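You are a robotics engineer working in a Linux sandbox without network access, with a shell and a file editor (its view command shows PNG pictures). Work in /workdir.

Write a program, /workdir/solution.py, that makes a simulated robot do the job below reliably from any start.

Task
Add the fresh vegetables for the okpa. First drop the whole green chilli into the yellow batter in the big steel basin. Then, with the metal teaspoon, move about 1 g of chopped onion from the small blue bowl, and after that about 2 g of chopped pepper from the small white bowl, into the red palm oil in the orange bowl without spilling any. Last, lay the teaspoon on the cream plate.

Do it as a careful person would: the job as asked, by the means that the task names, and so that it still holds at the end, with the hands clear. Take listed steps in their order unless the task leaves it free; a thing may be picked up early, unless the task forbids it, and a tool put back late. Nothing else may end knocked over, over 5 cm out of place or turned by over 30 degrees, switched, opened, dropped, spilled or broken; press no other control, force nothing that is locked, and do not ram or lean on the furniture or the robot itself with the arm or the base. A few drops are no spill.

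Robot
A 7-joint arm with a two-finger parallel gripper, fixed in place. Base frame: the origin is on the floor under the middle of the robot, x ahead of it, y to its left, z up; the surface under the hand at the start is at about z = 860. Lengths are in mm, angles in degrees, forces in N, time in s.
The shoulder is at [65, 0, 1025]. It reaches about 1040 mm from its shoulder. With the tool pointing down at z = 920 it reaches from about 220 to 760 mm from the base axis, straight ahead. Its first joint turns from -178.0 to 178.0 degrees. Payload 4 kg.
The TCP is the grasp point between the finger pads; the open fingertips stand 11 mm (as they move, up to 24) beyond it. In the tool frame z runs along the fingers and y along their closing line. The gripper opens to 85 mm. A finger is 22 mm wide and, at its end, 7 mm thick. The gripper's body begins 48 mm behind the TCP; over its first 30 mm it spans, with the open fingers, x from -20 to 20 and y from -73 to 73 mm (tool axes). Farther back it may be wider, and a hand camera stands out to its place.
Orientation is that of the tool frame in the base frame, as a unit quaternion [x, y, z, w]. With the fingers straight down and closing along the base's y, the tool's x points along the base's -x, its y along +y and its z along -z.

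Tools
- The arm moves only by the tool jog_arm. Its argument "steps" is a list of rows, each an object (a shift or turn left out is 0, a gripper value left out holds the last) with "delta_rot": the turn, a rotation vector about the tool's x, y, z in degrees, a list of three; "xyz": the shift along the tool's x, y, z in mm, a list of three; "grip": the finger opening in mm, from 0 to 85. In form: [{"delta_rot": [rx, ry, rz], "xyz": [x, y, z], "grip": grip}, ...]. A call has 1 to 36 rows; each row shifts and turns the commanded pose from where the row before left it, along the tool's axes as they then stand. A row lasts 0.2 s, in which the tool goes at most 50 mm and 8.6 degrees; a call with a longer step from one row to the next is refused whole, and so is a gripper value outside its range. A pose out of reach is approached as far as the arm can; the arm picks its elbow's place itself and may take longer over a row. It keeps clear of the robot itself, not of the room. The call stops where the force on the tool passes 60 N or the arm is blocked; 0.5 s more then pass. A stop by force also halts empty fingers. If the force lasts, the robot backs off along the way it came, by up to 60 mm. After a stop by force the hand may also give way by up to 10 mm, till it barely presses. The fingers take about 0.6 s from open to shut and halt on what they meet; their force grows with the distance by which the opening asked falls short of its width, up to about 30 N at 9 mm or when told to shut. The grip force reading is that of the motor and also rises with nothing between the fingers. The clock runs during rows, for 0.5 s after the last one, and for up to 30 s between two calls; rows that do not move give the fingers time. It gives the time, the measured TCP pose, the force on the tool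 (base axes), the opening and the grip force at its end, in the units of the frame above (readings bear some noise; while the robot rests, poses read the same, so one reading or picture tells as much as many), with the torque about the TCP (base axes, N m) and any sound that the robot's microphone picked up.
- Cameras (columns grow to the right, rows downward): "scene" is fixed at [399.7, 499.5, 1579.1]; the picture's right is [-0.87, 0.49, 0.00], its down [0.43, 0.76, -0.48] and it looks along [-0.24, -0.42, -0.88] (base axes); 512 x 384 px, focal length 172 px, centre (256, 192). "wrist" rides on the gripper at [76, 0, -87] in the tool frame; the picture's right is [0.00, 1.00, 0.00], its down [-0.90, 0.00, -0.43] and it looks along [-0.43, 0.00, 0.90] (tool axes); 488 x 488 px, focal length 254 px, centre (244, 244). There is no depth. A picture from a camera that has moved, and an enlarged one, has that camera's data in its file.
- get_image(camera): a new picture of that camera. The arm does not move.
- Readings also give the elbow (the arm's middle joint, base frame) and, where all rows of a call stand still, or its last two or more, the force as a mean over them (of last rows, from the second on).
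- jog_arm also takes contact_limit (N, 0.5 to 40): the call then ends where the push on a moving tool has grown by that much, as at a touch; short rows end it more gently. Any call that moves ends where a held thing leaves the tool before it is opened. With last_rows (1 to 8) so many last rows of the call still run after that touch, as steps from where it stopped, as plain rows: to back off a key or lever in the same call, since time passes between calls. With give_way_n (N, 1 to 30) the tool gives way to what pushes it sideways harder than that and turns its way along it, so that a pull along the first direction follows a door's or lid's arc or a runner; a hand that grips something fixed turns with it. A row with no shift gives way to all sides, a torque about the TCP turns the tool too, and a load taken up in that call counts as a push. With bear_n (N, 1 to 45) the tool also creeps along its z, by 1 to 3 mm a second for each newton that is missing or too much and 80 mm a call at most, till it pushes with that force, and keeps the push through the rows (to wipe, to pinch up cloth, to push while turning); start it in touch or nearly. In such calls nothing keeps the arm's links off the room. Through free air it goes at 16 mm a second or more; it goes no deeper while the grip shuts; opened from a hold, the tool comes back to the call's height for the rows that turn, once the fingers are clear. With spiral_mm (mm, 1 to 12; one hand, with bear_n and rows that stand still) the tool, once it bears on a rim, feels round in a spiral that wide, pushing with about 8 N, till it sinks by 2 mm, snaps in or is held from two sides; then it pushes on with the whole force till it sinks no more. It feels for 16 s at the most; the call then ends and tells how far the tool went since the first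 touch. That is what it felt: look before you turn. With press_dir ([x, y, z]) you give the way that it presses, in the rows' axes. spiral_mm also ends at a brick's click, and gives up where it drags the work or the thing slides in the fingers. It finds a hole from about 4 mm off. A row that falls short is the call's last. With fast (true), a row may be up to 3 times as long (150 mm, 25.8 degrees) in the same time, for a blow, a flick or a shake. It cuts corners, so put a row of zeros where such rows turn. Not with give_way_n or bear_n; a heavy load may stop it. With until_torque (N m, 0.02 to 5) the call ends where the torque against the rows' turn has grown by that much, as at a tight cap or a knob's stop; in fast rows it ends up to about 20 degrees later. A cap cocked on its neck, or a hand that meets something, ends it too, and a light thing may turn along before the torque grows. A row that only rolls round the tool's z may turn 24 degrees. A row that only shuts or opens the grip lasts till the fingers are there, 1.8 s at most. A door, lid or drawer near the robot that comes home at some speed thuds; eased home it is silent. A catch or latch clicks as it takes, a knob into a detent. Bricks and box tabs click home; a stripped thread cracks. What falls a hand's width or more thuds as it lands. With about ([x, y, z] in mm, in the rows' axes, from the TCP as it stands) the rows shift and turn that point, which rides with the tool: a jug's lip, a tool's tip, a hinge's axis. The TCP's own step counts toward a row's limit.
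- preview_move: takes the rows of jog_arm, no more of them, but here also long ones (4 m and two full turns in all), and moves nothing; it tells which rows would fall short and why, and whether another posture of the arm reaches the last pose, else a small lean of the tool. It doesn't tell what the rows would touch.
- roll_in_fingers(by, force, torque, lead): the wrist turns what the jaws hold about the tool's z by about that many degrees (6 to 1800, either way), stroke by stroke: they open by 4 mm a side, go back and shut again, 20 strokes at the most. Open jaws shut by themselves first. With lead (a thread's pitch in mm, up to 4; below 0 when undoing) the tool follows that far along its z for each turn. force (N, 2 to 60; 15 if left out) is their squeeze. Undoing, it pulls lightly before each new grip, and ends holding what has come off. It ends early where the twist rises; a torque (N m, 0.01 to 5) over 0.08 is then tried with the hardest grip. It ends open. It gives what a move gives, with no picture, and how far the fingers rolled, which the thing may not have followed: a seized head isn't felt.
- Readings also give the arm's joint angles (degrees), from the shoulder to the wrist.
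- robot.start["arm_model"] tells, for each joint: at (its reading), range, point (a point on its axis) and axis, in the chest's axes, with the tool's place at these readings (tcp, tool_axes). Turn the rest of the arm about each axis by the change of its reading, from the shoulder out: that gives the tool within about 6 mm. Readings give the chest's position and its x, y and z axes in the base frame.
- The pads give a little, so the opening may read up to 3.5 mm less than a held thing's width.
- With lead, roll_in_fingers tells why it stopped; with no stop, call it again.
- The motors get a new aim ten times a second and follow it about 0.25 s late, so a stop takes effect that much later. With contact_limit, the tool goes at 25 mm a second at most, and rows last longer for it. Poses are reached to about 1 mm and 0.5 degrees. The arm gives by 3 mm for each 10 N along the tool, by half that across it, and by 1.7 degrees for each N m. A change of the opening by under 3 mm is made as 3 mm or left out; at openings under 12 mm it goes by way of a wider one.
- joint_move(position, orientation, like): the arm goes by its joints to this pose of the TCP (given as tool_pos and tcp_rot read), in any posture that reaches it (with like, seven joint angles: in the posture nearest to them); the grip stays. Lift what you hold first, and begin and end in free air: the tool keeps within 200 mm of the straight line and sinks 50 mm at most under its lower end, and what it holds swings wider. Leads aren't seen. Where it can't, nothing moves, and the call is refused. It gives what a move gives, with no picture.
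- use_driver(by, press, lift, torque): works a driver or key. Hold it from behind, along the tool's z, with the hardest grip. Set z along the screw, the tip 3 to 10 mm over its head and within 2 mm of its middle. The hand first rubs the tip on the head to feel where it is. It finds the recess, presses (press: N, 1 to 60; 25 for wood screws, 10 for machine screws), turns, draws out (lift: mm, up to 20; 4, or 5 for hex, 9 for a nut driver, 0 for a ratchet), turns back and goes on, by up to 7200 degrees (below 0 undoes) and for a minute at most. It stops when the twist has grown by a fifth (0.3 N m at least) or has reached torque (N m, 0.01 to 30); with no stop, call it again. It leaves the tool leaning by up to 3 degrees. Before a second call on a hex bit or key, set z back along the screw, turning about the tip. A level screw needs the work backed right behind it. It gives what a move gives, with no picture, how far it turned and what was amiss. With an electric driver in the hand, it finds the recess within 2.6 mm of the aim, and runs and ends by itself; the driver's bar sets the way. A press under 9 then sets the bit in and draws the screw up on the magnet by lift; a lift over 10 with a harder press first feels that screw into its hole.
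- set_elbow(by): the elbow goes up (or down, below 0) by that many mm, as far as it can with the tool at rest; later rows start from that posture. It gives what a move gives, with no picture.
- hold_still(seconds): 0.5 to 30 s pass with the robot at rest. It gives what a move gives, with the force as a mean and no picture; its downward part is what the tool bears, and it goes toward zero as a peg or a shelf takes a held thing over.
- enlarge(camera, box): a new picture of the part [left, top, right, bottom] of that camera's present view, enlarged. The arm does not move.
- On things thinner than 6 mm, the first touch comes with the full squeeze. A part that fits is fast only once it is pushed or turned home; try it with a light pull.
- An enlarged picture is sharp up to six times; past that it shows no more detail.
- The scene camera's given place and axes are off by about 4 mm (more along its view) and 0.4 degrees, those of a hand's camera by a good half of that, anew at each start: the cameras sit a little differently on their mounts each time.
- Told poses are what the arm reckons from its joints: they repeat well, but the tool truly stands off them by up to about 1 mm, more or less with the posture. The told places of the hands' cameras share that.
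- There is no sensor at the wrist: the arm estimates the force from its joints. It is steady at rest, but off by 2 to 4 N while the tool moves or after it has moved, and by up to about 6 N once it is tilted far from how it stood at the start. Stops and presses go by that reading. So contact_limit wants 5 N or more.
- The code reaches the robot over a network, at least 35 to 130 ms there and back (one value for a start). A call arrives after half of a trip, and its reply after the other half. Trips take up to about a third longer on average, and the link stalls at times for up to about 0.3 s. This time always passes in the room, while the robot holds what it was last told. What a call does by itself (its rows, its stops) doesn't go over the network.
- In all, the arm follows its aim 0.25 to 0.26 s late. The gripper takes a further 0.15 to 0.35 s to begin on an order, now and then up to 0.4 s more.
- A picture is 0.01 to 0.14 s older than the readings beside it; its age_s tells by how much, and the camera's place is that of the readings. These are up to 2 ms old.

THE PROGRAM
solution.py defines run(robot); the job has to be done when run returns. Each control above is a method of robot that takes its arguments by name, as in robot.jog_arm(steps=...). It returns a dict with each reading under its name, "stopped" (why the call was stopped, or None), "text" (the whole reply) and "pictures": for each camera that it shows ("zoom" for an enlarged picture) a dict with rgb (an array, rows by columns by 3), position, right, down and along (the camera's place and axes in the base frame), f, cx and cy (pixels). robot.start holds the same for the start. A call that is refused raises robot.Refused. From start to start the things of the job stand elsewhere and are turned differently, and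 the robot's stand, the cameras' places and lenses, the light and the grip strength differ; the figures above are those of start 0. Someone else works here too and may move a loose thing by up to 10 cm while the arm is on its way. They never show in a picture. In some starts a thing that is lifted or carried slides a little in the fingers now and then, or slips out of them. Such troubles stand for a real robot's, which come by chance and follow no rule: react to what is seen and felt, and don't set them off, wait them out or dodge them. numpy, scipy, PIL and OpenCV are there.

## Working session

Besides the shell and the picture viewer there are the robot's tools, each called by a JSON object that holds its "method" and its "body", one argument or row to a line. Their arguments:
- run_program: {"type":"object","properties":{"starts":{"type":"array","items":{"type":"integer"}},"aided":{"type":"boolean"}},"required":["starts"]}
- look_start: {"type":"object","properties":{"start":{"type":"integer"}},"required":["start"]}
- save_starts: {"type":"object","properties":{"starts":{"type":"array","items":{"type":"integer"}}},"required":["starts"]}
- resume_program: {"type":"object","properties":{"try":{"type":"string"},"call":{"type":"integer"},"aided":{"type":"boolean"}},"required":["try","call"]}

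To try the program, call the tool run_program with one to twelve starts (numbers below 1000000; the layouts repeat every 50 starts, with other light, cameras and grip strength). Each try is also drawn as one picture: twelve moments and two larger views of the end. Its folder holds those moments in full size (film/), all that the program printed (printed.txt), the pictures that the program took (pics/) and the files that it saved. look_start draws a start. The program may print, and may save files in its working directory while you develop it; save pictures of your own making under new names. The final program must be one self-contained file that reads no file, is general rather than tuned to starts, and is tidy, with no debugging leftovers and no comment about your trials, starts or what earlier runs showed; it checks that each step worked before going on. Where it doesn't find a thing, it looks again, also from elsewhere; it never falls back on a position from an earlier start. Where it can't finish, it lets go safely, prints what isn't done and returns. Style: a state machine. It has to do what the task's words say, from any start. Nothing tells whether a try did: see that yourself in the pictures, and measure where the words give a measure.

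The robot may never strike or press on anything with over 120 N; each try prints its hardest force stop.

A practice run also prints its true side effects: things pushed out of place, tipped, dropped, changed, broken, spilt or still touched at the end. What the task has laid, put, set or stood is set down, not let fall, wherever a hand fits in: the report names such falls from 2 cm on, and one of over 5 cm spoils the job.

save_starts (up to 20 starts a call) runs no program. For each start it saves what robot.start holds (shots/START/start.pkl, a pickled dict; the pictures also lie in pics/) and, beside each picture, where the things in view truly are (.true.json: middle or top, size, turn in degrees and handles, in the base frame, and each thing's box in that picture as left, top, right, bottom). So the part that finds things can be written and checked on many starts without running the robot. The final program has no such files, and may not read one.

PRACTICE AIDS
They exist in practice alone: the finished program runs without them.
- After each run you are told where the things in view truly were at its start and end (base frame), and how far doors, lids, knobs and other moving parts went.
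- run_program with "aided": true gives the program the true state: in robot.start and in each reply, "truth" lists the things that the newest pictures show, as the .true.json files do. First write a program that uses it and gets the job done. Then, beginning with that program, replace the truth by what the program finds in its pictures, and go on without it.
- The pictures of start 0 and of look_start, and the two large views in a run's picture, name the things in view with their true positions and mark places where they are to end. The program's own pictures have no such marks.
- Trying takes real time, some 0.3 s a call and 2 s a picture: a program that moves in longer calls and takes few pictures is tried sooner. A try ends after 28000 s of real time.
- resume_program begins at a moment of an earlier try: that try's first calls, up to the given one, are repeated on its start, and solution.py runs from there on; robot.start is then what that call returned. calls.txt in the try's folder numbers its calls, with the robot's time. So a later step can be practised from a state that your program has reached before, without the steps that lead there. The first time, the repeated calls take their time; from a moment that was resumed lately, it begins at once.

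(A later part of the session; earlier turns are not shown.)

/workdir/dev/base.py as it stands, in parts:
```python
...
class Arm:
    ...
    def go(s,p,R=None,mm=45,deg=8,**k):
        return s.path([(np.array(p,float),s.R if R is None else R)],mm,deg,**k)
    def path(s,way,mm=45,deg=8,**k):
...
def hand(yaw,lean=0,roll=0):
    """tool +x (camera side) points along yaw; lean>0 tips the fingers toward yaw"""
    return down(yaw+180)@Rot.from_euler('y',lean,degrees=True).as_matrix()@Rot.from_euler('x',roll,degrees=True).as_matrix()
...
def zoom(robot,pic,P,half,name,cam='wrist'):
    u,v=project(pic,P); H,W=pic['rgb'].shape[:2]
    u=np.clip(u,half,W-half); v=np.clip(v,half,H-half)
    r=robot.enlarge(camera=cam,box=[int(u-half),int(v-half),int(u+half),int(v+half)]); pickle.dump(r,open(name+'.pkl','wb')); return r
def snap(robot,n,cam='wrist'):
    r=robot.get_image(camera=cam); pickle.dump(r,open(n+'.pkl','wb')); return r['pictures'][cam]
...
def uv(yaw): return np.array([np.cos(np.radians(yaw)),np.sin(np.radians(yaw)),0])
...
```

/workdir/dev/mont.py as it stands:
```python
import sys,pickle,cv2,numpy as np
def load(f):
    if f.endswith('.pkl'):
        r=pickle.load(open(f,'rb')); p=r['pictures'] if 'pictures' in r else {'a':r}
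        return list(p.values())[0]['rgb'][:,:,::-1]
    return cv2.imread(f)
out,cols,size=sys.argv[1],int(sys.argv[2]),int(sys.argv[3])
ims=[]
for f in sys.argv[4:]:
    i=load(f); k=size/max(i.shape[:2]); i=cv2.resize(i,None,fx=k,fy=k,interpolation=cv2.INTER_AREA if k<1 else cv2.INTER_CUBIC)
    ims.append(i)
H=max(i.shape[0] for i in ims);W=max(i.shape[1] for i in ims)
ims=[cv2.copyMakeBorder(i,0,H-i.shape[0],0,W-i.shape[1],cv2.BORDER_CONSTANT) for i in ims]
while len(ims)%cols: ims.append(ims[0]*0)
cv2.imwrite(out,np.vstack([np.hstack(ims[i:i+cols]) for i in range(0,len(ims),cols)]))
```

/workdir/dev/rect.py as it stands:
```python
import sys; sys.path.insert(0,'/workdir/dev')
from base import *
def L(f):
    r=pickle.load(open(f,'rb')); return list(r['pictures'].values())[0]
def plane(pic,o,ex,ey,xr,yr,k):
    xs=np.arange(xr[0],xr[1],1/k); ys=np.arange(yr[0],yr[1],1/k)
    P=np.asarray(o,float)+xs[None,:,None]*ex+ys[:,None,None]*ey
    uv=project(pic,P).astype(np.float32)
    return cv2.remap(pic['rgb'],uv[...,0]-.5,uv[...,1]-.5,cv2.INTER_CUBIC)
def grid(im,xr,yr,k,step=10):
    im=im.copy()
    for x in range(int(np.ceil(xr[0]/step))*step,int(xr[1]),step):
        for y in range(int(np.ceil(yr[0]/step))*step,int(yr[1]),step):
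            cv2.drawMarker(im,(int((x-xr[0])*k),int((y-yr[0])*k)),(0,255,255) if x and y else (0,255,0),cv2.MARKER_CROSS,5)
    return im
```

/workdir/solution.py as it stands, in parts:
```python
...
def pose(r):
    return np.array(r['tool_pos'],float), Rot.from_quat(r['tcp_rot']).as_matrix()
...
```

View /workdir/dev/m.png

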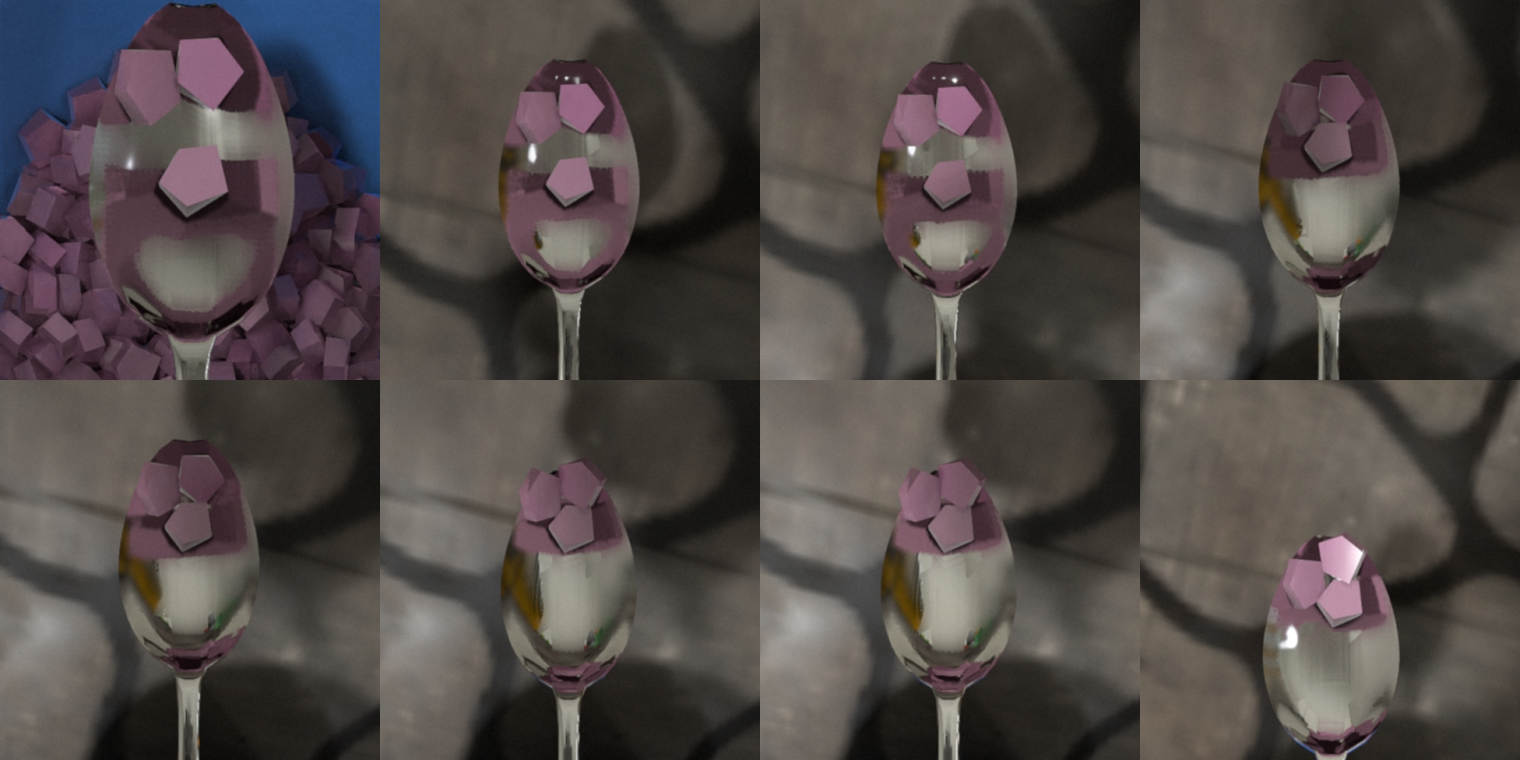

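```bash
cd /workdir; cat runs/008_start0/calls.txt | sed -n 28,40p; cat dev/base.py > solution.py; cat >> solution.py <<'E'
def run(robot):
    a=Arm(robot); lean=20
    B=np.array([70.04,0.17,46.5]); o=np.array([338,410,884.]); hy=60
    def at(u,z,pitch,o=o,roll=0):
        R=Rot.from_rotvec(uv(hy)*roll,degrees=True).as_matrix()@hand(hy,lean-pitch); P=o+uv(hy)*u; P[2]=z; return (P-R@B,R)
    t=np.array([400,520,0.])
    a.go(*at(5,950,-5),mm=10)
    a.go(*at(0,950,-5,t),mm=15)
    a.go(*at(0,910,-5,t),mm=15)
    for ro in (20,30,40,50,60,70):
        a.go(*at(0,900,25,t,-ro),deg=3)
        pic=snap(robot,'b'); zoom(robot,pic,a.p+a.R@B,80,'t%d'%ro)
    a.go(*at(0,930,0,t))
    a.go(*at(-40,900,0,t))
    pic=snap(robot,'c'); zoom(robot,pic,[400,520,860],80,'c_z')
E
```

```text
28 27.6 s enlarge
29 29.4 s jog_arm
30 30.1 s jog_arm
31 30.2 s get_image
32 30.3 s enlarge
33 31.7 s jog_arm
34 34.1 s jog_arm
35 35.5 s jog_arm
36 38.0 s jog_arm
37 38.1 s get_image
38 38.2 s enlarge
39 39.5 s jog_arm
40 39.6 s get_image
```

{"method": "resume_program", "body": {
  "try": "runs/007_start0",
  "call": 29,
  "aided": true
}}

```text
start 0: the program ran to its end; ended at 50 s after 25 calls; force stops 0; side effects: teaspoon is still touched; picture: runs/009_start0/film.png
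truly, at the start (base frame, mm): chilli pepper middle [284.0, 597.0, 866.0], turned 166.0 degrees; steel basin middle [672.0, 491.0, 910.0], turned -45.0 degrees; teaspoon middle [327.0, 182.0, 867.0], turned 86.0 degrees; blue bowl middle [339.0, 410.0, 884.0], turned -149.0 degrees; orange bowl middle [594.0, 184.0, 893.0], turned -45.0 degrees; white bowl middle [467.0, 325.0, 884.0], turned -45.0 degrees; cream plate middle [681.0, -105.0, 879.0], turned -66.0 degrees; wooden stirring stick middle [35.0, 573.0, 866.0], turned -45.0 degrees
truly, at the end (base frame, mm): chilli pepper middle [284.0, 597.0, 866.0], turned 166.0 degrees; steel basin middle [672.0, 491.0, 910.0], turned -45.0 degrees; teaspoon middle [354.0, 444.0, 898.0], turned 60.0 degrees; blue bowl middle [340.0, 398.0, 891.0], turned -158.0 degrees; orange bowl middle [594.0, 184.0, 893.0], turned -45.0 degrees; white bowl middle [467.0, 325.0, 884.0], turned -45.0 degrees; cream plate middle [681.0, -105.0, 879.0], turned -66.0 degrees; small green bowl middle [346.0, 714.0, 878.0], turned -45.0 degrees; wrapped seasoning cube middle [275.0, 764.0, 865.0], turned -33.0 degrees; wooden stirring stick middle [35.0, 573.0, 866.0], turned -45.0 degrees; wrapped seasoning cube middle [301.0, 799.0, 865.0], turned 36.0 degrees; wrapped seasoning cube middle [268.0, 799.0, 865.0], turned 5.0 degrees; wrapped seasoning cube middle [226.0, 799.0, 865.0], turned -12.0 degrees; okpa tin middle [99.0, 764.0, 891.0], turned -45.0 degrees
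go [298.8 342.4 962.5] err 0.8 0.46 F [0.3, 1.6, -2.5] J [35.3, 6.8, -18.7, 123.2, -2.0, 25.3, 8.0] t 30.5
go [358.3 448.1 962.5] err 1.3 0.23 F [-0.2, -1.4, 0.1] J [44.7, 21.5, -14.1, 103.3, 7.7, 30.9, -2.4] t 32.9
go [358.3 448.1 922.5] err 1.7 0.27 F [1.5, 0.5, 0.2] J [45.7, 24.6, -12.7, 107.0, 9.2, 24.2, -3.7] t 34.1
go [351.5 472.1 949.2] err 1.0 0.33 F [-0.8, -0.3, 0.3] J [67.6, 43.3, -1.9, 63.7, 20.1, 81.9, -14.3] t 37.1
go [344.3 476.3 945.3] err 0.9 0.28 F [1.9, -0.7, 0.9] J [74.9, 46.0, 1.9, 63.2, 26.6, 84.5, -20.7] t 38.6
go [337.8 480.  940.1] err 0.7 0.10 F [2.7, -0.1, 2.5] J [81.0, 50.1, 5.3, 62.1, 31.8, 87.4, -25.9] t 40.2
go [332.3 483.2 933.6] err 1.4 0.25 F [3.8, -0.9, 1.3] J [86.3, 55.1, 8.7, 60.2, 36.6, 91.2, -30.0] t 41.7
go [327.7 485.8 926.1] err 0.7 0.24 F [4.8, 0.3, 4.4] J [90.3, 60.8, 11.8, 57.9, 40.5, 95.0, -33.2] t 43.3
go [324.4 487.7 917.8] err 1.8 0.22 F [4.4, 0.1, 2.8] J [93.2, 67.6, 15.1, 54.5, 43.9, 99.5, -35.3] t 45.6
go [359.  449.3 949.7] err 0.5 0.24 F [0.6, -0.8, -2.2] J [46.1, 24.5, -13.0, 98.7, 7.2, 37.3, -2.3] t 48.3
go [339.  414.7 919.7] err 1.5 0.30 F [1.7, 0.0, 1.8] J [45.2, 22.6, -13.1, 108.5, 7.6, 30.0, -2.2] t 50.1
```

```bash
cd /workdir/runs/009_start0; python3 ../../dev/mont.py ../../dev/m.png 4 330 t20.pkl t30.pkl t40.pkl t50.pkl t60.pkl t70.pkl c.pkl c_z.pkl
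```

```text
(no output)
```

View /workdir/dev/m.png

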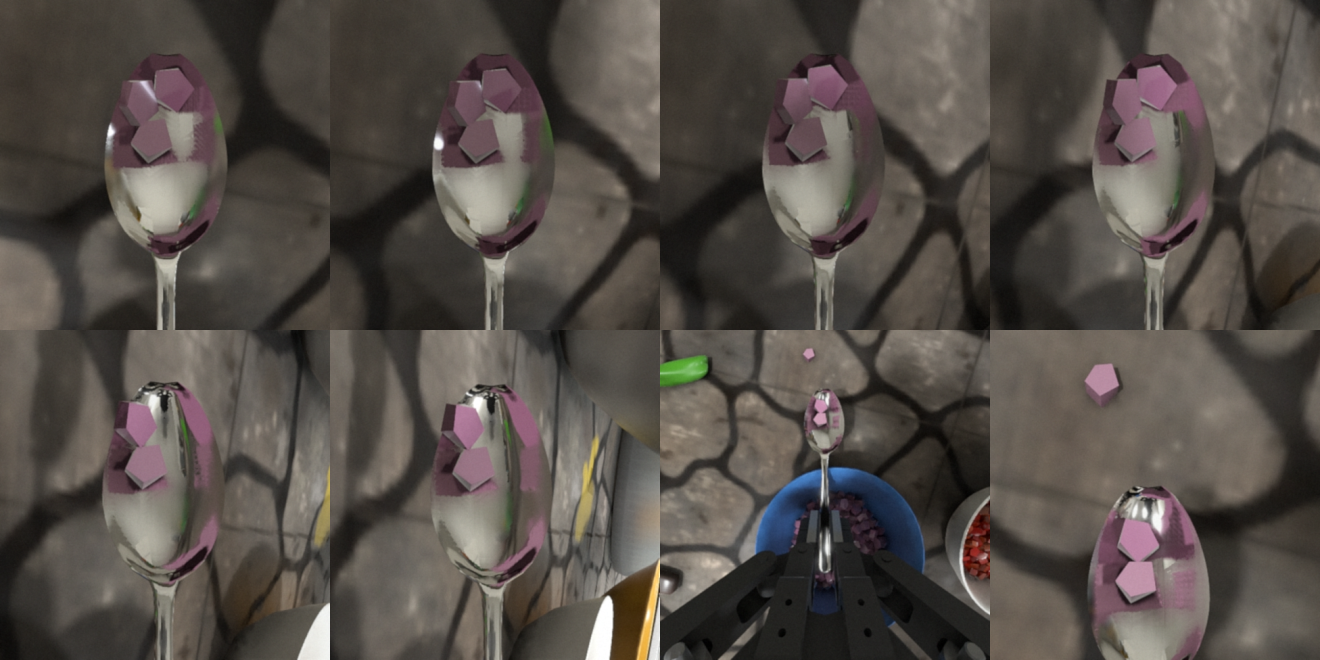

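```bash
cd /workdir; cat > dev/kin.py <<'E'
import numpy as np
from scipy.spatial.transform import Rotation as Rot
class Chain:
    def __init__(s,start):
        m=start['arm_model']; C=np.array(start['chest axes']).T; o=np.array(start['chest position'])
        s.at=np.radians(m['at']); s.lim=np.radians(m['range'])
        s.pt=np.array(m['point'])@C.T+o; s.ax=np.array(m['axis'])@C.T; s.ax/=np.linalg.norm(s.ax,axis=1)[:,None]
        s.p0=C@m['tcp']+o; s.R0=Rot.from_matrix(C@np.array(m['tool_axes']).T).as_matrix()
        s.K=np.array([np.cross(np.eye(3),a) for a in s.ax]); s.K2=s.K@s.K
    def fk(s,q):
        d=q-s.at; Rs=np.eye(3)+np.sin(d)[:,None,None]*s.K+(1-np.cos(d))[:,None,None]*s.K2
        R=np.eye(3); t=np.zeros(3); P=np.empty((7,3)); A=np.empty((7,3))
        for i in range(7):
            P[i]=R@s.pt[i]+t; A[i]=R@s.ax[i]; R=R@Rs[i]; t=P[i]-R@s.pt[i]
        return R@s.p0+t,R@s.R0,P,A
E
cat > dev/t2.py <<'E'
from kin import *
import pickle,re
st=pickle.load(open('/workdir/shots/0/start.pkl','rb')); ch=Chain(st)
for q,p in (([6.6, 11.7, -3.1, 134.2, -34.6, 34.3, 105.4],[324.2, 148.6, 885.6]),([93.2, 67.6, 15.1, 54.5, 43.9, 99.5, -35.3],[324.4,487.7,917.8]),([-20.1, 47.6, -27.6, 50.3, 20.1, 86.0, 170.2],[660.5, -101.3, 980.2])):
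    o=ch.fk(np.radians(q)); print(o[0]-p, np.round(o[2][3]))
o=ch.fk(np.zeros(7)); print(np.round(o[0],1),np.round(o[1],2),np.round(o[2],1),np.round(o[3],2))
E
cd dev; python3 t2.py; cd ..
cat dev/base.py > solution.py; cat >> solution.py <<'E'
def run(robot):
    a=Arm(robot); lean=20
    B=np.array([70.04,0.17,46.5]); 
    def at(o,hy,u,z,pitch):
        R=hand(hy,lean-pitch); P=o+uv(hy)*u; P[2]=z; return (P-R@B,R)
    def shot(n,h=60):
        pic=snap(robot,'b'); zoom(robot,pic,a.p+a.R@B,h,n)
    t=np.array([450,90,0.])
    o=np.array([338,410,884.]); 
    a.go(*at(o,60,0,960,-5))
    for k in range(4):
        hy=0
        a.go(*at(o,hy,0,960,-5),mm=20)
        a.go(*at(o,hy,-18,920,45))
        a.path([at(o,hy,*w) for w in [(-22,895,48),(-20,883,48),(0,880,42),(12,880,35),(16,882,25),(14,888,15),(10,897,3),(5,920,-8)]],mm=5,deg=3)
        shot('s%d'%k)
        a.go(*at(o,hy,0,960,-8),mm=20)
        a.go(*at(t,-70,0,960,-8),mm=20)
        a.go(*at(t,-70,0,920,30),deg=5)
        a.go(*at(t,-90,0,900,70),deg=5); shot('d%d_70'%k)
        a.go(*at(t,-90,0,900,90),deg=5); shot('d%d_90'%k)
        a.go(*at(t,-70,0,960,-8))
    a.go(*at(t,-70,0,900,0)); shot('end',120)
E
```

```text
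[ 0.34171207 -0.16738127  0.03967394] [ 145.    5. 1437.]
[ 1.5161728  -1.1694134  -0.55528474] [  44.  389. 1183.]
[0.11409246 0.38260535 0.12519913] [ 348. -112. 1311.]
[6.0200e+01 1.5000e+00 2.0693e+03] [[-1.  0.  0.]
 [-0. -1. -0.]
 [ 0. -0.  1.]] [[ 6.0100e+01  0.0000e+00  8.9630e+02]
 [ 6.0100e+01 -5.4000e+00  1.0247e+03]
 [ 6.0100e+01 -1.1700e+01  1.2351e+03]
 [ 6.0100e+01 -5.3000e+00  1.4455e+03]
 [ 6.0100e+01  1.0000e+00  1.6538e+03]
 [ 6.0200e+01  1.2000e+00  1.7598e+03]
 [ 6.0200e+01  1.4000e+00  1.9272e+03]] [[ 0.  0.  1.]
 [-0.  1.  0.]
 [-0. -0. -1.]
 [-0.  1.  0.]
 [ 0. -0. -1.]
 [-0.  1. -0.]
 [-0.  0. -1.]]
```

{"method": "resume_program", "body": {
  "try": "runs/007_start0",
  "call": 29,
  "aided": true
}}

```text
start 0: the program ran to its end; ended at 138 s after 64 calls; force stops 0; side effects: spilled 3 ml, and the words allow no drop; teaspoon was dropped, not set down; something was spilt; teaspoon was let fall 7 cm into its place; picture: runs/010_start0/film.png
truly, at the start (base frame, mm): chilli pepper middle [284.0, 597.0, 866.0], turned 166.0 degrees; steel basin middle [672.0, 491.0, 910.0], turned -45.0 degrees; teaspoon middle [327.0, 182.0, 867.0], turned 86.0 degrees; blue bowl middle [339.0, 410.0, 884.0], turned -149.0 degrees; orange bowl middle [594.0, 184.0, 893.0], turned -45.0 degrees; white bowl middle [467.0, 325.0, 884.0], turned -45.0 degrees; cream plate middle [681.0, -105.0, 879.0], turned -66.0 degrees; wooden stirring stick middle [35.0, 573.0, 866.0], turned -45.0 degrees
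truly, at the end (base frame, mm): chilli pepper middle [284.0, 597.0, 866.0], turned 166.0 degrees; steel basin middle [672.0, 491.0, 910.0], turned -45.0 degrees; teaspoon middle [316.0, 218.0, 868.0], turned -67.0 degrees; blue bowl middle [349.0, 408.0, 884.0], turned -149.0 degrees; orange bowl middle [594.0, 184.0, 893.0], turned -45.0 degrees; white bowl middle [467.0, 325.0, 884.0], turned -45.0 degrees; cream plate middle [681.0, -105.0, 879.0], turned -66.0 degrees
.0 0.41 F [0.0, -0.4, -1.9] J [0.2, 28.0, 27.6, 108.1, -55.3, 84.8, -37.3] t 78.2
go [450.2  70.3 981.7] err 0.9 0.37 F [3.2, 1.3, 0.2] J [-13.9, 41.6, 23.7, 106.5, -61.2, 100.7, -21.6] t 79.8
go [421.5 168.7 968.2] err 1.0 0.26 F [1.6, -1.3, 0.7] J [67.8, 25.7, 33.6, 99.7, 14.2, 67.0, -112.3] t 83.2
STOP stopped in row 9: the held thing left the tool; the commanded pose is now the measured one
go [254.9 410.2 972.5] err 120.5 28.88 F [0.7, -1.0, 0.9] J [84.5, 20.3, 20.6, 103.9, 22.0, 61.3, -105.0] t 85.5
go [276.2 410.2 991.7] err 1.2 0.21 F [0.6, 0.1, 2.5] J [51.3, 34.5, 2.8, 73.7, -20.0, 89.0, -45.2] t 87.7
go [259.3 410.2 928.2] err 1.4 0.17 F [2.1, -0.1, -0.5] J [94.1, 25.0, 16.2, 106.6, 28.5, 47.7, -98.9] t 95.0
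go [254.3 410.2 968.2] err 0.8 0.26 F [1.3, -2.2, -1.7] J [94.4, 21.3, 15.3, 103.0, 27.3, 54.7, -96.1] t 96.4
go [421.5 168.7 968.2] err 2.2 0.21 F [0.2, 0.4, 1.3] J [67.8, 26.1, 34.0, 99.0, 13.7, 67.3, -111.7] t 100.0
go [429.3 147.3 978. ] err 0.8 0.45 F [-0.8, 1.5, 0.9] J [35.7, 17.5, 28.0, 101.5, -19.1, 66.2, -70.1] t 102.2
go [450.2  99.4 983.5] err 1.5 0.23 F [-0.3, 0.8, -0.3] J [-0.7, 28.1, 26.8, 108.4, -55.2, 84.3, -36.6] t 104.7
go [450.2  70.3 981.7] err 0.8 0.27 F [1.5, 1.4, -0.3] J [-14.1, 41.2, 23.0, 106.3, -60.7, 100.3, -22.3] t 106.2
go [421.5 168.7 968.2] err 1.6 0.31 F [0.0, -1.4, 0.3] J [66.9, 25.7, 32.7, 99.0, 14.2, 67.5, -112.7] t 109.5
go [254.9 410.2 972.5] err 1.1 0.23 F [1.8, 0.2, -0.9] J [88.8, 20.7, 10.6, 101.5, 25.3, 56.2, -92.9] t 113.1
go [276.2 410.2 991.7] err 0.2 0.21 F [-0.8, -0.4, 1.6] J [50.4, 34.6, 1.5, 73.7, -19.7, 88.9, -45.7] t 115.2
go [259.3 410.2 928.2] err 1.4 0.28 F [0.6, -0.1, -0.8] J [91.6, 24.9, 12.8, 106.5, 30.3, 48.1, -100.4] t 122.5
go [254.3 410.2 968.2] err 1.1 0.25 F [-0.5, -0.5, -0.8] J [91.8, 20.9, 11.9, 103.2, 28.9, 54.9, -97.4] t 123.8
go [421.5 168.7 968.2] err 1.4 0.20 F [-0.6, 0.4, 1.6] J [67.0, 25.8, 32.6, 99.0, 14.6, 67.7, -112.8] t 127.6
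go [429.3 147.3 978. ] err 0.6 0.48 F [-0.5, 0.1, 0.4] J [34.6, 17.1, 26.9, 101.8, -19.3, 65.8, -70.0] t 129.8
go [450.2  99.4 983.5] err 0.8 0.51 F [0.4, 1.6, 0.3] J [-0.7, 27.4, 26.3, 108.5, -54.9, 83.6, -37.7] t 132.1
go [450.2  70.3 981.7] err 0.5 0.27 F [1.9, 2.2, 1.5] J [-14.8, 41.4, 22.3, 106.2, -60.6, 100.2, -22.3] t 133.9
go [421.5 168.7 968.2] err 0.3 0.53 F [-0.7, 0.5, 1.6] J [66.7, 25.5, 31.8, 99.4, 15.0, 67.3, -112.9] t 137.2
go [422.2 166.8 919.7] err 0.8 0.37 F [0.5, -0.1, 1.4] J [60.1, 26.3, 29.3, 104.6, 8.4, 57.1, -108.0] t 138.2
```

```bash
cd /workdir/runs/010_start0; head -24 printed.txt | cut -c1-150; python3 ../../dev/mont.py ../../dev/m.png 4 330 s0.pkl d0_70.pkl d0_90.pkl s1.pkl d1_70.pkl d1_90.pkl s2.pkl end.pkl
```

```text
go [296.3 338.1 972.5] err 0.8 0.30 F [0.4, 1.0, -1.4] J [35.1, 5.1, -18.9, 122.8, -2.1, 27.4, 8.0] t 30.1
go [254.9 410.2 972.5] err 0.8 0.07 F [0.4, -1.1, -0.1] J [86.6, 20.5, 7.5, 101.4, 26.6, 56.6, -94.2] t 32.8
go [276.2 410.2 991.7] err 1.3 0.34 F [-0.9, 0.5, 1.2] J [47.7, 34.8, -3.0, 73.6, -17.6, 88.3, -47.4] t 34.8
go [259.3 410.2 928.2] err 0.9 0.19 F [2.2, -1.1, 0.2] J [95.3, 25.1, 18.0, 106.5, 27.5, 47.4, -97.6] t 41.6
go [254.3 410.2 968.2] err 0.4 0.28 F [1.6, -0.5, -1.3] J [95.6, 21.4, 17.1, 103.2, 26.4, 54.2, -95.0] t 42.9
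go [421.5 168.7 968.2] err 0.5 0.52 F [-0.5, 0.5, 1.6] J [69.4, 26.0, 35.9, 99.7, 13.3, 66.6, -111.8] t 46.5
go [429.3 147.3 978. ] err 0.8 0.32 F [-0.4, -0.3, -0.6] J [36.1, 17.8, 29.4, 101.3, -20.3, 66.9, -68.8] t 48.7
go [450.2  99.4 983.5] err 0.5 0.19 F [1.0, 1.2, -0.6] J [1.7, 28.2, 30.0, 108.5, -55.9, 85.2, -36.2] t 51.1
go [450.2  70.3 981.7] err 0.6 0.08 F [1.9, 1.0, -0.1] J [-13.4, 41.5, 24.3, 106.3, -61.2, 101.1, -21.7] t 52.8
go [421.5 168.7 968.2] err 0.7 0.27 F [1.5, -0.7, 0.4] J [68.8, 26.1, 35.4, 99.4, 13.1, 67.1, -111.1] t 56.1
go [254.9 410.2 972.5] err 1.2 0.26 F [2.0, -1.4, -1.0] J [90.8, 20.8, 13.3, 101.5, 24.1, 55.6, -91.6] t 59.7
go [276.2 410.2 991.7] err 1.2 0.18 F [-0.8, 0.6, 1.6] J [51.9, 34.5, 4.3, 74.1, -20.8, 89.1, -44.3] t 61.7
go [259.3 410.2 928.2] err 0.8 0.43 F [1.2, -1.4, -0.7] J [94.9, 25.2, 17.1, 106.2, 28.1, 48.2, -98.4] t 68.9
go [254.3 410.2 968.2] err 0.7 0.41 F [1.4, -1.0, -1.1] J [94.8, 21.3, 16.2, 103.2, 26.7, 54.2, -95.5] t 70.1
go [421.5 168.7 968.2] err 1.2 0.52 F [1.1, 2.7, 1.1] J [68.6, 26.1, 34.8, 99.4, 13.5, 66.9, -111.4] t 73.7
go [429.3 147.3 978. ] err 0.6 0.38 F [0.1, -0.1, 0.9] J [36.1, 17.3, 28.9, 101.9, -19.8, 65.9, -69.7] t 75.9
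go [450.2  99.4 983.5] err 1.0 0.41 F [0.0, -0.4, -1.9] J [0.2, 28.0, 27.6, 108.1, -55.3, 84.8, -37.3] t 78.2
go [450.2  70.3 981.7] err 0.9 0.37 F [3.2, 1.3, 0.2] J [-13.9, 41.6, 23.7, 106.5, -61.2, 100.7, -21.6] t 79.8
go [421.5 168.7 968.2] err 1.0 0.26 F [1.6, -1.3, 0.7] J [67.8, 25.7, 33.6, 99.7, 14.2, 67.0, -112.3] t 83.2
STOP stopped in row 9: the held thing left the tool; the commanded pose is now the measured one
go [254.9 410.2 972.5] err 120.5 28.88 F [0.7, -1.0, 0.9] J [84.5, 20.3, 20.6, 103.9, 22.0, 61.3, -105.0] t 85.5
go [276.2 410.2 991.7] err 1.2 0.21 F [0.6, 0.1, 2.5] J [51.3, 34.5, 2.8, 73.7, -20.0, 89.0, -45.2] t 87.7
go [259.3 410.2 928.2] err 1.4 0.17 F [2.1, -0.1, -0.5] J [94.1, 25.0, 16.2, 106.6, 28.5, 47.7, -98.9] t 95.0
go [254.3 410.2 968.2] err 0.8 0.26 F [1.3, -2.2, -1.7] J [94.4, 21.3, 15.3, 103.0, 27.3, 54.7, -96.1] t 96.4
```

View /workdir/dev/m.png

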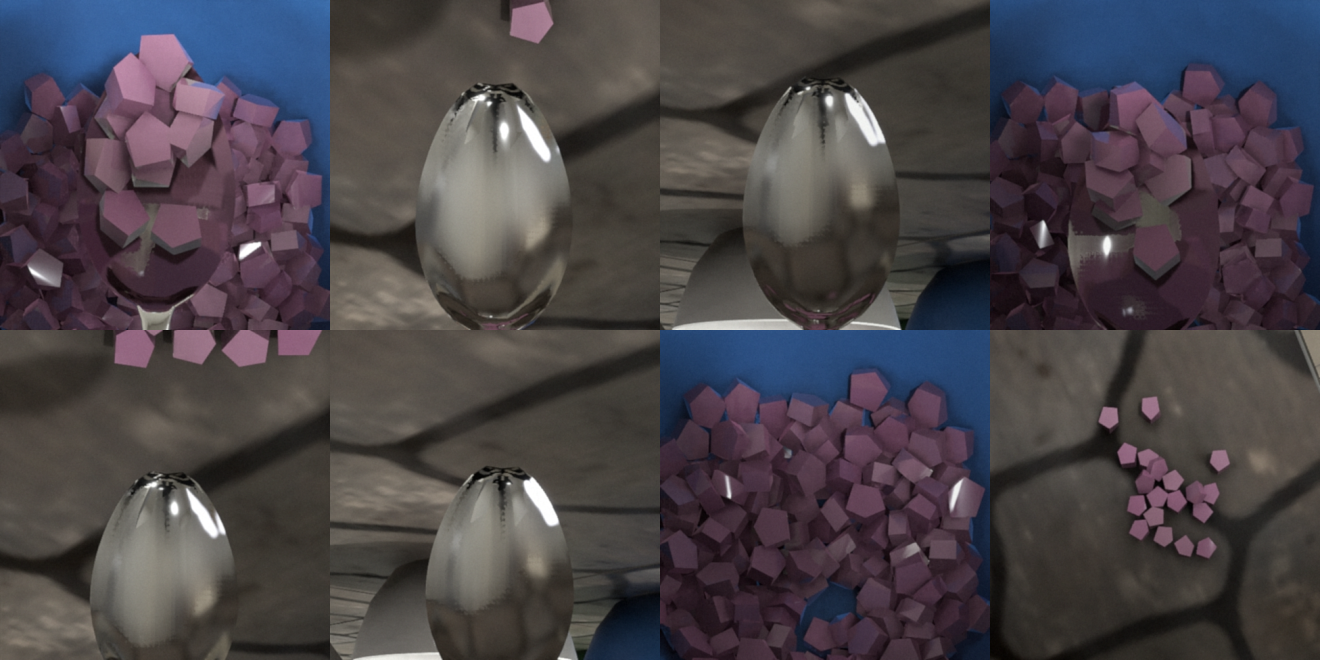

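```bash
cd /workdir/dev; cat > t4.py <<'E'
from rect import *
ex=np.array([1.,0,0]); ey=np.array([0,-1.,0])
p=L('../runs/010_start0/end.pkl'); k=8
a=grid(plane(p,[462,68,864],ex,ey,(-45,45),(-45,45),k),(-45,45),(-45,45),k)
print(p['position'])
p=L('../runs/009_start0/c_z.pkl'); print(p['position'])
def hit(p,u,v,z):
    d=p['along']+p['right']*(u-p['cx'])/p['f']+p['down']*(v-p['cy'])/p['f']; return p['position']+d*(z-p['position'][2])/d[2]
c=hit(p,113*488/330,52*488/330,864); print(c)
b=grid(plane(p,c,ex,ey,(-12,12),(-12,12),30),(-12,12),(-12,12),30,2)
cv2.imwrite('m.png',np.hstack([a,b])[:,:,::-1])
E
python3 t4.py
```

```text
[ 436.3  130.6 1027.2]
[ 359.2  452.9 1026.8]
[401.11074546 553.40495706 864.        ]
```

View /workdir/dev/m.png

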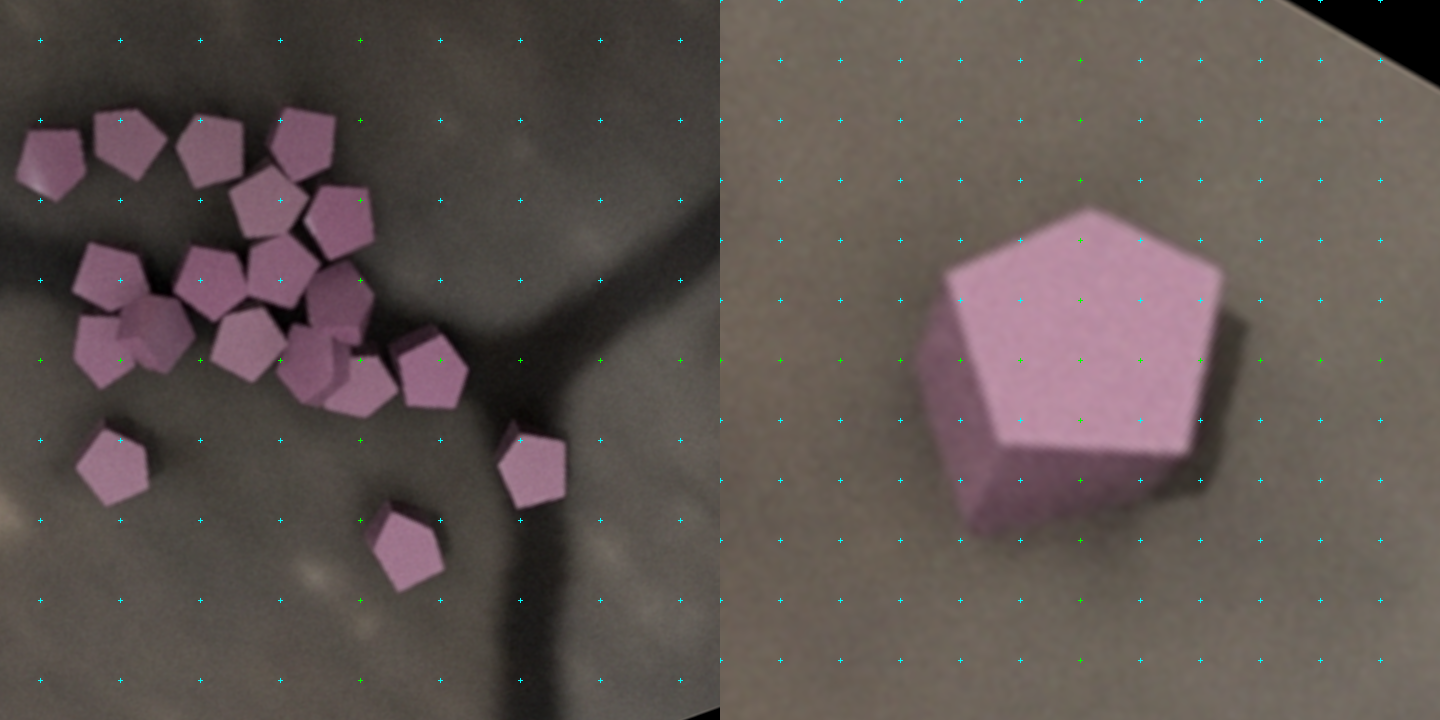

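```bash
cd /workdir; cat > dev/lib.py <<'E'
import pickle
from collections import namedtuple
import cv2
import numpy as np
from scipy.spatial.transform import Rotation
UP=np.array([0,0,1.]); TABLE=860.
CAM=np.array([76,0,-87.])
LOG=open('log.txt','w')
def log(*a): print(*a,file=LOG,flush=True)
def heading(yaw): return np.array([np.cos(np.radians(yaw)),np.sin(np.radians(yaw)),0])
def bearing(v): return np.degrees(np.arctan2(v[1],v[0]))
def wrap(a): return (a+180)%360-180
def attitude(yaw,lean=0,roll=0):
    return Rotation.from_euler('ZYX',[yaw,-lean,180+roll],degrees=True).as_matrix()
class Pose(namedtuple('Pose','p yaw lean roll')):
    @property
    def R(s): return attitude(s.yaw,s.lean,s.roll)
    def point(s,local): return s.p+s.R@local
def placing(local,world,yaw,lean=0,roll=0):
    return Pose(np.asarray(world,float)-attitude(yaw,lean,roll)@local,yaw,lean,roll)
class Arm:
    def __init__(s,robot):
        s.robot=robot; st=robot.start
        s.shoulder=np.array([st['arm_model']['point'][0][0],st['arm_model']['point'][0][1],0])+st['chest position']
        s.pose=None; s.read(st)
    def az(s,p): return bearing(np.asarray(p)-s.shoulder)
    def read(s,r,near=None):
        s.r=r; p=np.array(r['tool_pos'],float)
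        yaw,pitch,roll=Rotation.from_quat(r['tcp_rot']).as_euler('ZYX',degrees=True)
        if near is None: near=s.pose.yaw if s.pose else s.az(p)+r['joint angles'][6]
        s.pose=Pose(p,near+wrap(yaw-near),-pitch,wrap(roll-180))
    def rows(s,poses,pivot,mm,deg):
        out=[]; a=s.pose; p,R=a.p,a.R
        for b in poses:
            A,B=a.point(pivot),b.point(pivot); da=np.array(b[1:])-a[1:]
            turn=np.linalg.norm(da)
            n=max(1,int(np.ceil(max(np.linalg.norm(B-A)/mm,turn/deg,(np.linalg.norm(B-A)+np.radians(turn)*np.linalg.norm(pivot))/48))))
            for t in np.arange(1,n+1)/n:
                q=placing(pivot,A+(B-A)*t,*(a[1:]+da*t)); R1=q.R
                out.append({'xyz':(R.T@(q.p-p)).tolist(),'delta_rot':Rotation.from_matrix(R.T@R1).as_rotvec(degrees=True).tolist()})
                p,R=q.p,R1
            a=b
        return out
    def move(s,*poses,pivot=np.zeros(3),mm=40,deg=8,**k):
        rows=s.rows(poses,pivot,mm,deg)
        for i in range(0,len(rows),36):
            r=s.robot.jog_arm(steps=rows[i:i+36],**k)
            s.read(r,s.pose.yaw+sum(-x['delta_rot'][2] for x in rows[i:i+36]))
            if r['stopped']: log('STOP',r['stopped']); break
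        b=poses[-1]
        log('t',r['t'],'go',np.round(b.p),np.round(b[1:]),'err',np.round(s.pose.p-b.p,1),np.round(np.array(s.pose[1:])-b[1:],1),'F',r['contact_force'],'J',r['joint angles'],'w',r['grip_width'])
        return r
    def grip(s,g,n=1):
        r=s.robot.jog_arm(steps=[{'grip':g}]*n); s.read(r); log('grip',g,r['grip_width'],r['gripper_force'],r['contact_force']); return r
    def shifted(s,d): return s.pose._replace(p=s.pose.p+d)
    def near(s,p,yaw):
        az=s.az(p); return az+wrap(yaw-az)
def project(pic,P):
    d=np.asarray(P,float)-pic['position']; z=d@pic['along']
    return np.stack([pic['cx']+pic['f']*(d@pic['right'])/z, pic['cy']+pic['f']*(d@pic['down'])/z],-1)
def tr(r,n):
    for t in r.get('truth') or []:
        if t['name']==n: return t
def zoomat(robot,u,v,half,name=None,cam='wrist'):
    u=np.clip(u,half,488-half); v=np.clip(v,half,488-half)
    r=robot.enlarge(camera=cam,box=[int(u-half),int(v-half),int(u+half),int(v+half)])
    if name: pickle.dump(r,open(name+'.pkl','wb'))
    return r
def toolpix(b):
    d=b-CAM; z=d@[-.4304,0,.9026]; return 244+253.6*d[1]/z,244+253.6*(d@[-.9026,0,-.4304])/z
def snap(robot,n=None,cam='wrist'):
    r=robot.get_image(camera=cam)
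    if n: pickle.dump(r,open(n+'.pkl','wb'))
    return r
E
cat > dev/exp1.py <<'E'
def run(robot):
    T={t['name']:t for t in robot.start['truth']}
    a=Arm(robot)
    c=np.array(T['teaspoon']['centre']); yaw=a.near(c,T['teaspoon']['yaw'])
    corner=np.array([-11,0,24.])
    def inhand(tag):
        r=snap(robot); t=tr(r,'teaspoon'); P=a.pose
        if t: print(tag,a.r['t'],np.round(P.R.T@(np.array(t['centre'])-P.p),1),'tilt',t['tilt'],'lean %.1f'%P.lean,'w',a.r['grip_width'])
    a.grip(18)
    g=c+heading(yaw)*U; g[2]=860
    a.move(placing(corner,g+UP*150,yaw,LEAN),placing(corner,g+UP*30,yaw,LEAN))
    t=tr(snap(robot),'teaspoon'); c=np.array(t['centre']); yaw=a.near(c,t['yaw']); g=c+heading(yaw)*U; g[2]=860
    a.move(placing(corner,g+UP*20,yaw,LEAN),placing(corner,g+UP*5,yaw,LEAN))
    a.move(placing(corner,g-UP*6,yaw,LEAN),mm=2,contact_limit=6); print('touch',a.pose.point(corner)[2],a.r['contact_force'])
    a.move(a.shifted(UP*0.7)); a.grip(0,2); print('closed',a.pose.point(corner)[2],a.r['contact_force'],a.r['gripper_force'])
    b=c+heading(yaw)*48; b[2]=869; B=a.pose.R.T@(b-a.pose.p); print('B',B)
    a.move(a.shifted(UP*100)); inhand('lift')
    o=np.array(T['orange bowl']['centre']); s=1 if yaw>a.az(c) else -1
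    w=np.array(T['white bowl']['centre'])
    for k in range(5):
        a.move(placing(B,w+UP*90,a.az(w)+s*100,LEAN+5),pivot=B); inhand('a')
        a.move(placing(B,w+UP*90,a.az(w)+s*100,LEAN-48),pivot=B)
        a.move(placing(B,w+UP*90,a.az(w)+s*100,LEAN+5),pivot=B)
        a.move(placing(B,o+UP*80,a.az(o)+s*100,LEAN+5),pivot=B)
        a.move(placing(B,o+UP*80,a.az(o)+s*120,LEAN-70),pivot=B); inhand('b')
        if a.r['grip_width']<2: break
E
(cat dev/lib.py; echo "U=-28; LEAN=12"; cat dev/exp1.py) > solution.py
```

```text
(no output)
```

{"method": "run_program", "body": {
  "starts": [0,4,9],
  "aided": true
}}

```text
start 0: the program ran to its end; ended at 68 s after 44 calls; force stops 0; side effects: teaspoon is still touched; picture: runs/011_start0/film.png
truly, at the start (base frame, mm): chilli pepper middle [284.0, 597.0, 866.0], turned 166.0 degrees; steel basin middle [672.0, 491.0, 910.0], turned -45.0 degrees; teaspoon middle [327.0, 182.0, 867.0], turned 86.0 degrees; blue bowl middle [339.0, 410.0, 884.0], turned -149.0 degrees; orange bowl middle [594.0, 184.0, 893.0], turned -45.0 degrees; white bowl middle [467.0, 325.0, 884.0], turned -45.0 degrees; cream plate middle [681.0, -105.0, 879.0], turned -66.0 degrees; wooden stirring stick middle [35.0, 573.0, 866.0], turned -45.0 degrees
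truly, at the end (base frame, mm): chilli pepper middle [284.0, 597.0, 866.0], turned 166.0 degrees; steel basin middle [672.0, 491.0, 910.0], turned -45.0 degrees; teaspoon middle [613.0, 167.0, 1034.0], turned 141.0 degrees; blue bowl middle [339.0, 410.0, 884.0], turned -149.0 degrees; orange bowl middle [594.0, 184.0, 893.0], turned -45.0 degrees; white bowl middle [467.0, 325.0, 884.0], turned -45.0 degrees; cream plate middle [681.0, -105.0, 879.0], turned -66.0 degrees; kettle lid middle [889.0, 167.0, 1004.0], turned 116.0 degrees; aluminium kettle middle [871.0, 204.0, 986.0], turned 116.0 degrees; blender speed dial middle [1027.0, 206.0, 917.0], turned to 0.0 degrees (shut 0.0, open 80.0)
truly, parts that move: blender speed dial turns from 0 (shut) to 80 (open) degrees: 0 at the start, 0 to 0 on the way, 0 at the end
touch 860.2348576614177 [0.2, -0.3, 1.2]
closed 860.7339796740441 [-0.2, 0.4, 0.4] 30.1
B [64.37186644 -0.16608089 31.62281391]
lift 11.2 [16.6  0.1 23.7] tilt 1 lean 12.0 w 7.5
a 13.3 [13.6 -0.7 23. ] tilt 4 lean 17.1 w 7.2
b 23.2 [13.2 -0.2 23.9] tilt 72 lean -57.8 w 7.2
a 25.8 [12.9 -0.5 24. ] tilt 4 lean 16.9 w 7.2
b 34.0 [10.   0.5 22.5] tilt 74 lean -58.1 w 7.2
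a 36.7 [ 9.4 -0.5 22.6] tilt 3 lean 17.1 w 7.2
b 44.9 [ 4.  -0.1 22.2] tilt 77 lean -58.4 w 6.8
a 47.6 [-0.5 -0.3 22.7] tilt 6 lean 17.2 w 6.5
b 56.2 [ 0.3  0.  21.8] tilt 80 lean -58.1 w 6.5
a 59.0 [-0.6  0.  21.9] tilt 8 lean 17.3 w 6.5
b 67.5 [ 0.2  0.3 22.3] tilt 79 lean -57.9 w 6.5

start 4: the program ran to its end; ended at 72 s after 44 calls; force stops 0; side effects: teaspoon is still touched; picture: runs/011_start4/film.png
truly, at the start (base frame, mm): chilli pepper middle [449.0, 601.0, 866.0], turned -51.0 degrees; steel basin middle [672.0, 491.0, 910.0], turned -45.0 degrees; teaspoon middle [347.0, 168.0, 867.0], turned -41.0 degrees; blue bowl middle [336.0, 404.0, 884.0], turned -122.0 degrees; orange bowl middle [594.0, 184.0, 893.0], turned -45.0 degrees; white bowl middle [450.0, 304.0, 884.0], turned -143.0 degrees; cream plate middle [691.0, -111.0, 879.0], turned 97.0 degrees
truly, at the end (base frame, mm): chilli pepper middle [449.0, 601.0, 866.0], turned -51.0 degrees; steel basin middle [672.0, 491.0, 910.0], turned -45.0 degrees; teaspoon middle [598.0, 206.0, 1029.0], turned -100.0 degrees; blue bowl middle [336.0, 404.0, 884.0], turned -122.0 degrees; orange bowl middle [594.0, 184.0, 893.0], turned -45.0 degrees; white bowl middle [450.0, 304.0, 884.0], turned -143.0 degrees; cream plate middle [691.0, -111.0, 879.0], turned 97.0 degrees; kettle lid middle [889.0, 167.0, 1004.0], turned 116.0 degrees; aluminium kettle middle [871.0, 204.0, 986.0], turned 116.0 degrees
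touch 859.9612946517348 [-1.8, 0.2, 1.3]
closed 861.3602850239322 [-2.3, -0.7, 0.2] 42.6
B [65.39770418  0.39333466 32.12160193]
lift 14.4 [18.  -0.3 23.5] tilt 2 lean 12.0 w 7.6
a 16.3 [18.5  0.4 24. ] tilt 6 lean 16.9 w 7.6
b 24.7 [17.  -0.  23.5] tilt 71 lean -58.0 w 7.6
a 27.8 [16.7 -0.5 24.4] tilt 4 lean 16.7 w 7.6
b 36.1 [16.5 -0.6 23.3] tilt 71 lean -58.0 w 7.6
a 39.1 [16.8  0.1 23.9] tilt 5 lean 17.1 w 7.6
b 48.2 [16.   0.2 23.9] tilt 71 lean -57.8 w 7.6
a 51.3 [15.9 -0.5 23.2] tilt 5 lean 16.9 w 7.6
b 60.5 [14.6  0.1 23.6] tilt 71 lean -58.0 w 7.2
a 63.4 [14.6 -0.  24.4] tilt 5 lean 17.5 w 7.2
b 71.7 [ 7.3 -0.3 22.1] tilt 74 lean -58.0 w 6.8

start 9: the program ran to its end; ended at 76 s after 44 calls; force stops 0; side effects: teaspoon is still touched; picture: runs/011_start9/film.png
truly, at the start (base frame, mm): chilli pepper middle [253.0, 620.0, 866.0], turned 111.0 degrees; steel basin middle [601.0, 561.0, 910.0], turned -45.0 degrees; teaspoon middle [313.0, 298.0, 867.0], turned -28.0 degrees; blue bowl middle [143.0, 386.0, 884.0], turned -114.0 degrees; orange bowl middle [523.0, 255.0, 893.0], turned -45.0 degrees; white bowl middle [328.0, 475.0, 884.0], turned -103.0 degrees; cream plate middle [644.0, -20.0, 879.0], turned 39.0 degrees
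truly, at the end (base frame, mm): chilli pepper middle [253.0, 620.0, 866.0], turned 111.0 degrees; steel basin middle [601.0, 561.0, 910.0], turned -45.0 degrees; teaspoon middle [523.0, 273.0, 1017.0], turned -91.0 degrees; blue bowl middle [143.0, 386.0, 884.0], turned -114.0 degrees; orange bowl middle [523.0, 255.0, 893.0], turned -45.0 degrees; white bowl middle [328.0, 475.0, 884.0], turned -103.0 degrees; cream plate middle [644.0, -20.0, 879.0], turned 39.0 degrees; kettle lid middle [819.0, 238.0, 1004.0], turned 116.0 degrees; aluminium kettle middle [801.0, 275.0, 986.0], turned 116.0 degrees
touch 860.1771008518961 [-0.2, 1.8, 0.4]
closed 861.1653787686977 [0.1, 2.0, -0.3] 30.6
B [64.60751728  0.19096771 31.69114118]
lift 16.8 [18.1 -0.1 23.4] tilt 2 lean 11.6 w 7.8
a 18.8 [17.3  0.5 23.9] tilt 6 lean 17.1 w 7.8
b 27.5 [17.8 -0.  23.5] tilt 70 lean -57.8 w 7.8
a 31.2 [17.7 -0.1 23.5] tilt 5 lean 17.0 w 7.8
b 40.7 [17.9  0.5 23.2] tilt 69 lean -57.7 w 7.8
a 43.7 [16.7  0.2 23.8] tilt 5 lean 16.9 w 7.8
b 52.4 [18.1  0.1 24.3] tilt 70 lean -58.0 w 7.8
a 55.4 [17.4  0.  23.8] tilt 6 lean 17.6 w 7.8
b 64.1 [17.5  0.7 23.2] tilt 70 lean -58.1 w 7.8
a 67.2 [17.2  0.3 24.2] tilt 5 lean 17.0 w 7.8
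b 76.0 [17.4  0.4 24.5] tilt 70 lean -57.8 w 7.8
```

```bash
cd /workdir; python3 - <<'E'
s=open('dev/exp1.py').read()
s=s.replace("if t: print(tag,a.r['t'],np.round(P.R.T@(np.array(t['centre'])-P.p),1),'tilt',t['tilt'],'lean %.1f'%P.lean,'w',a.r['grip_width'])",
"if t: c=P.R.T@(np.array(t['centre'])-P.p); print('%.0fs:%.0f,%.0f%s'%(a.r['t'],c[0],c[2],',%d'%round(t['tilt']+P.lean-LEAN) if tag=='b' else ''),end=' ')")
s=s.replace("print('touch'","log('touch'").replace("print('B',B)","log('B',B)")
open('dev/exp1.py','w').write(s)
E
(cat dev/lib.py; echo "U=-8; LEAN=10"; cat dev/exp1.py) > solution.py
```

```text
(no output)
```

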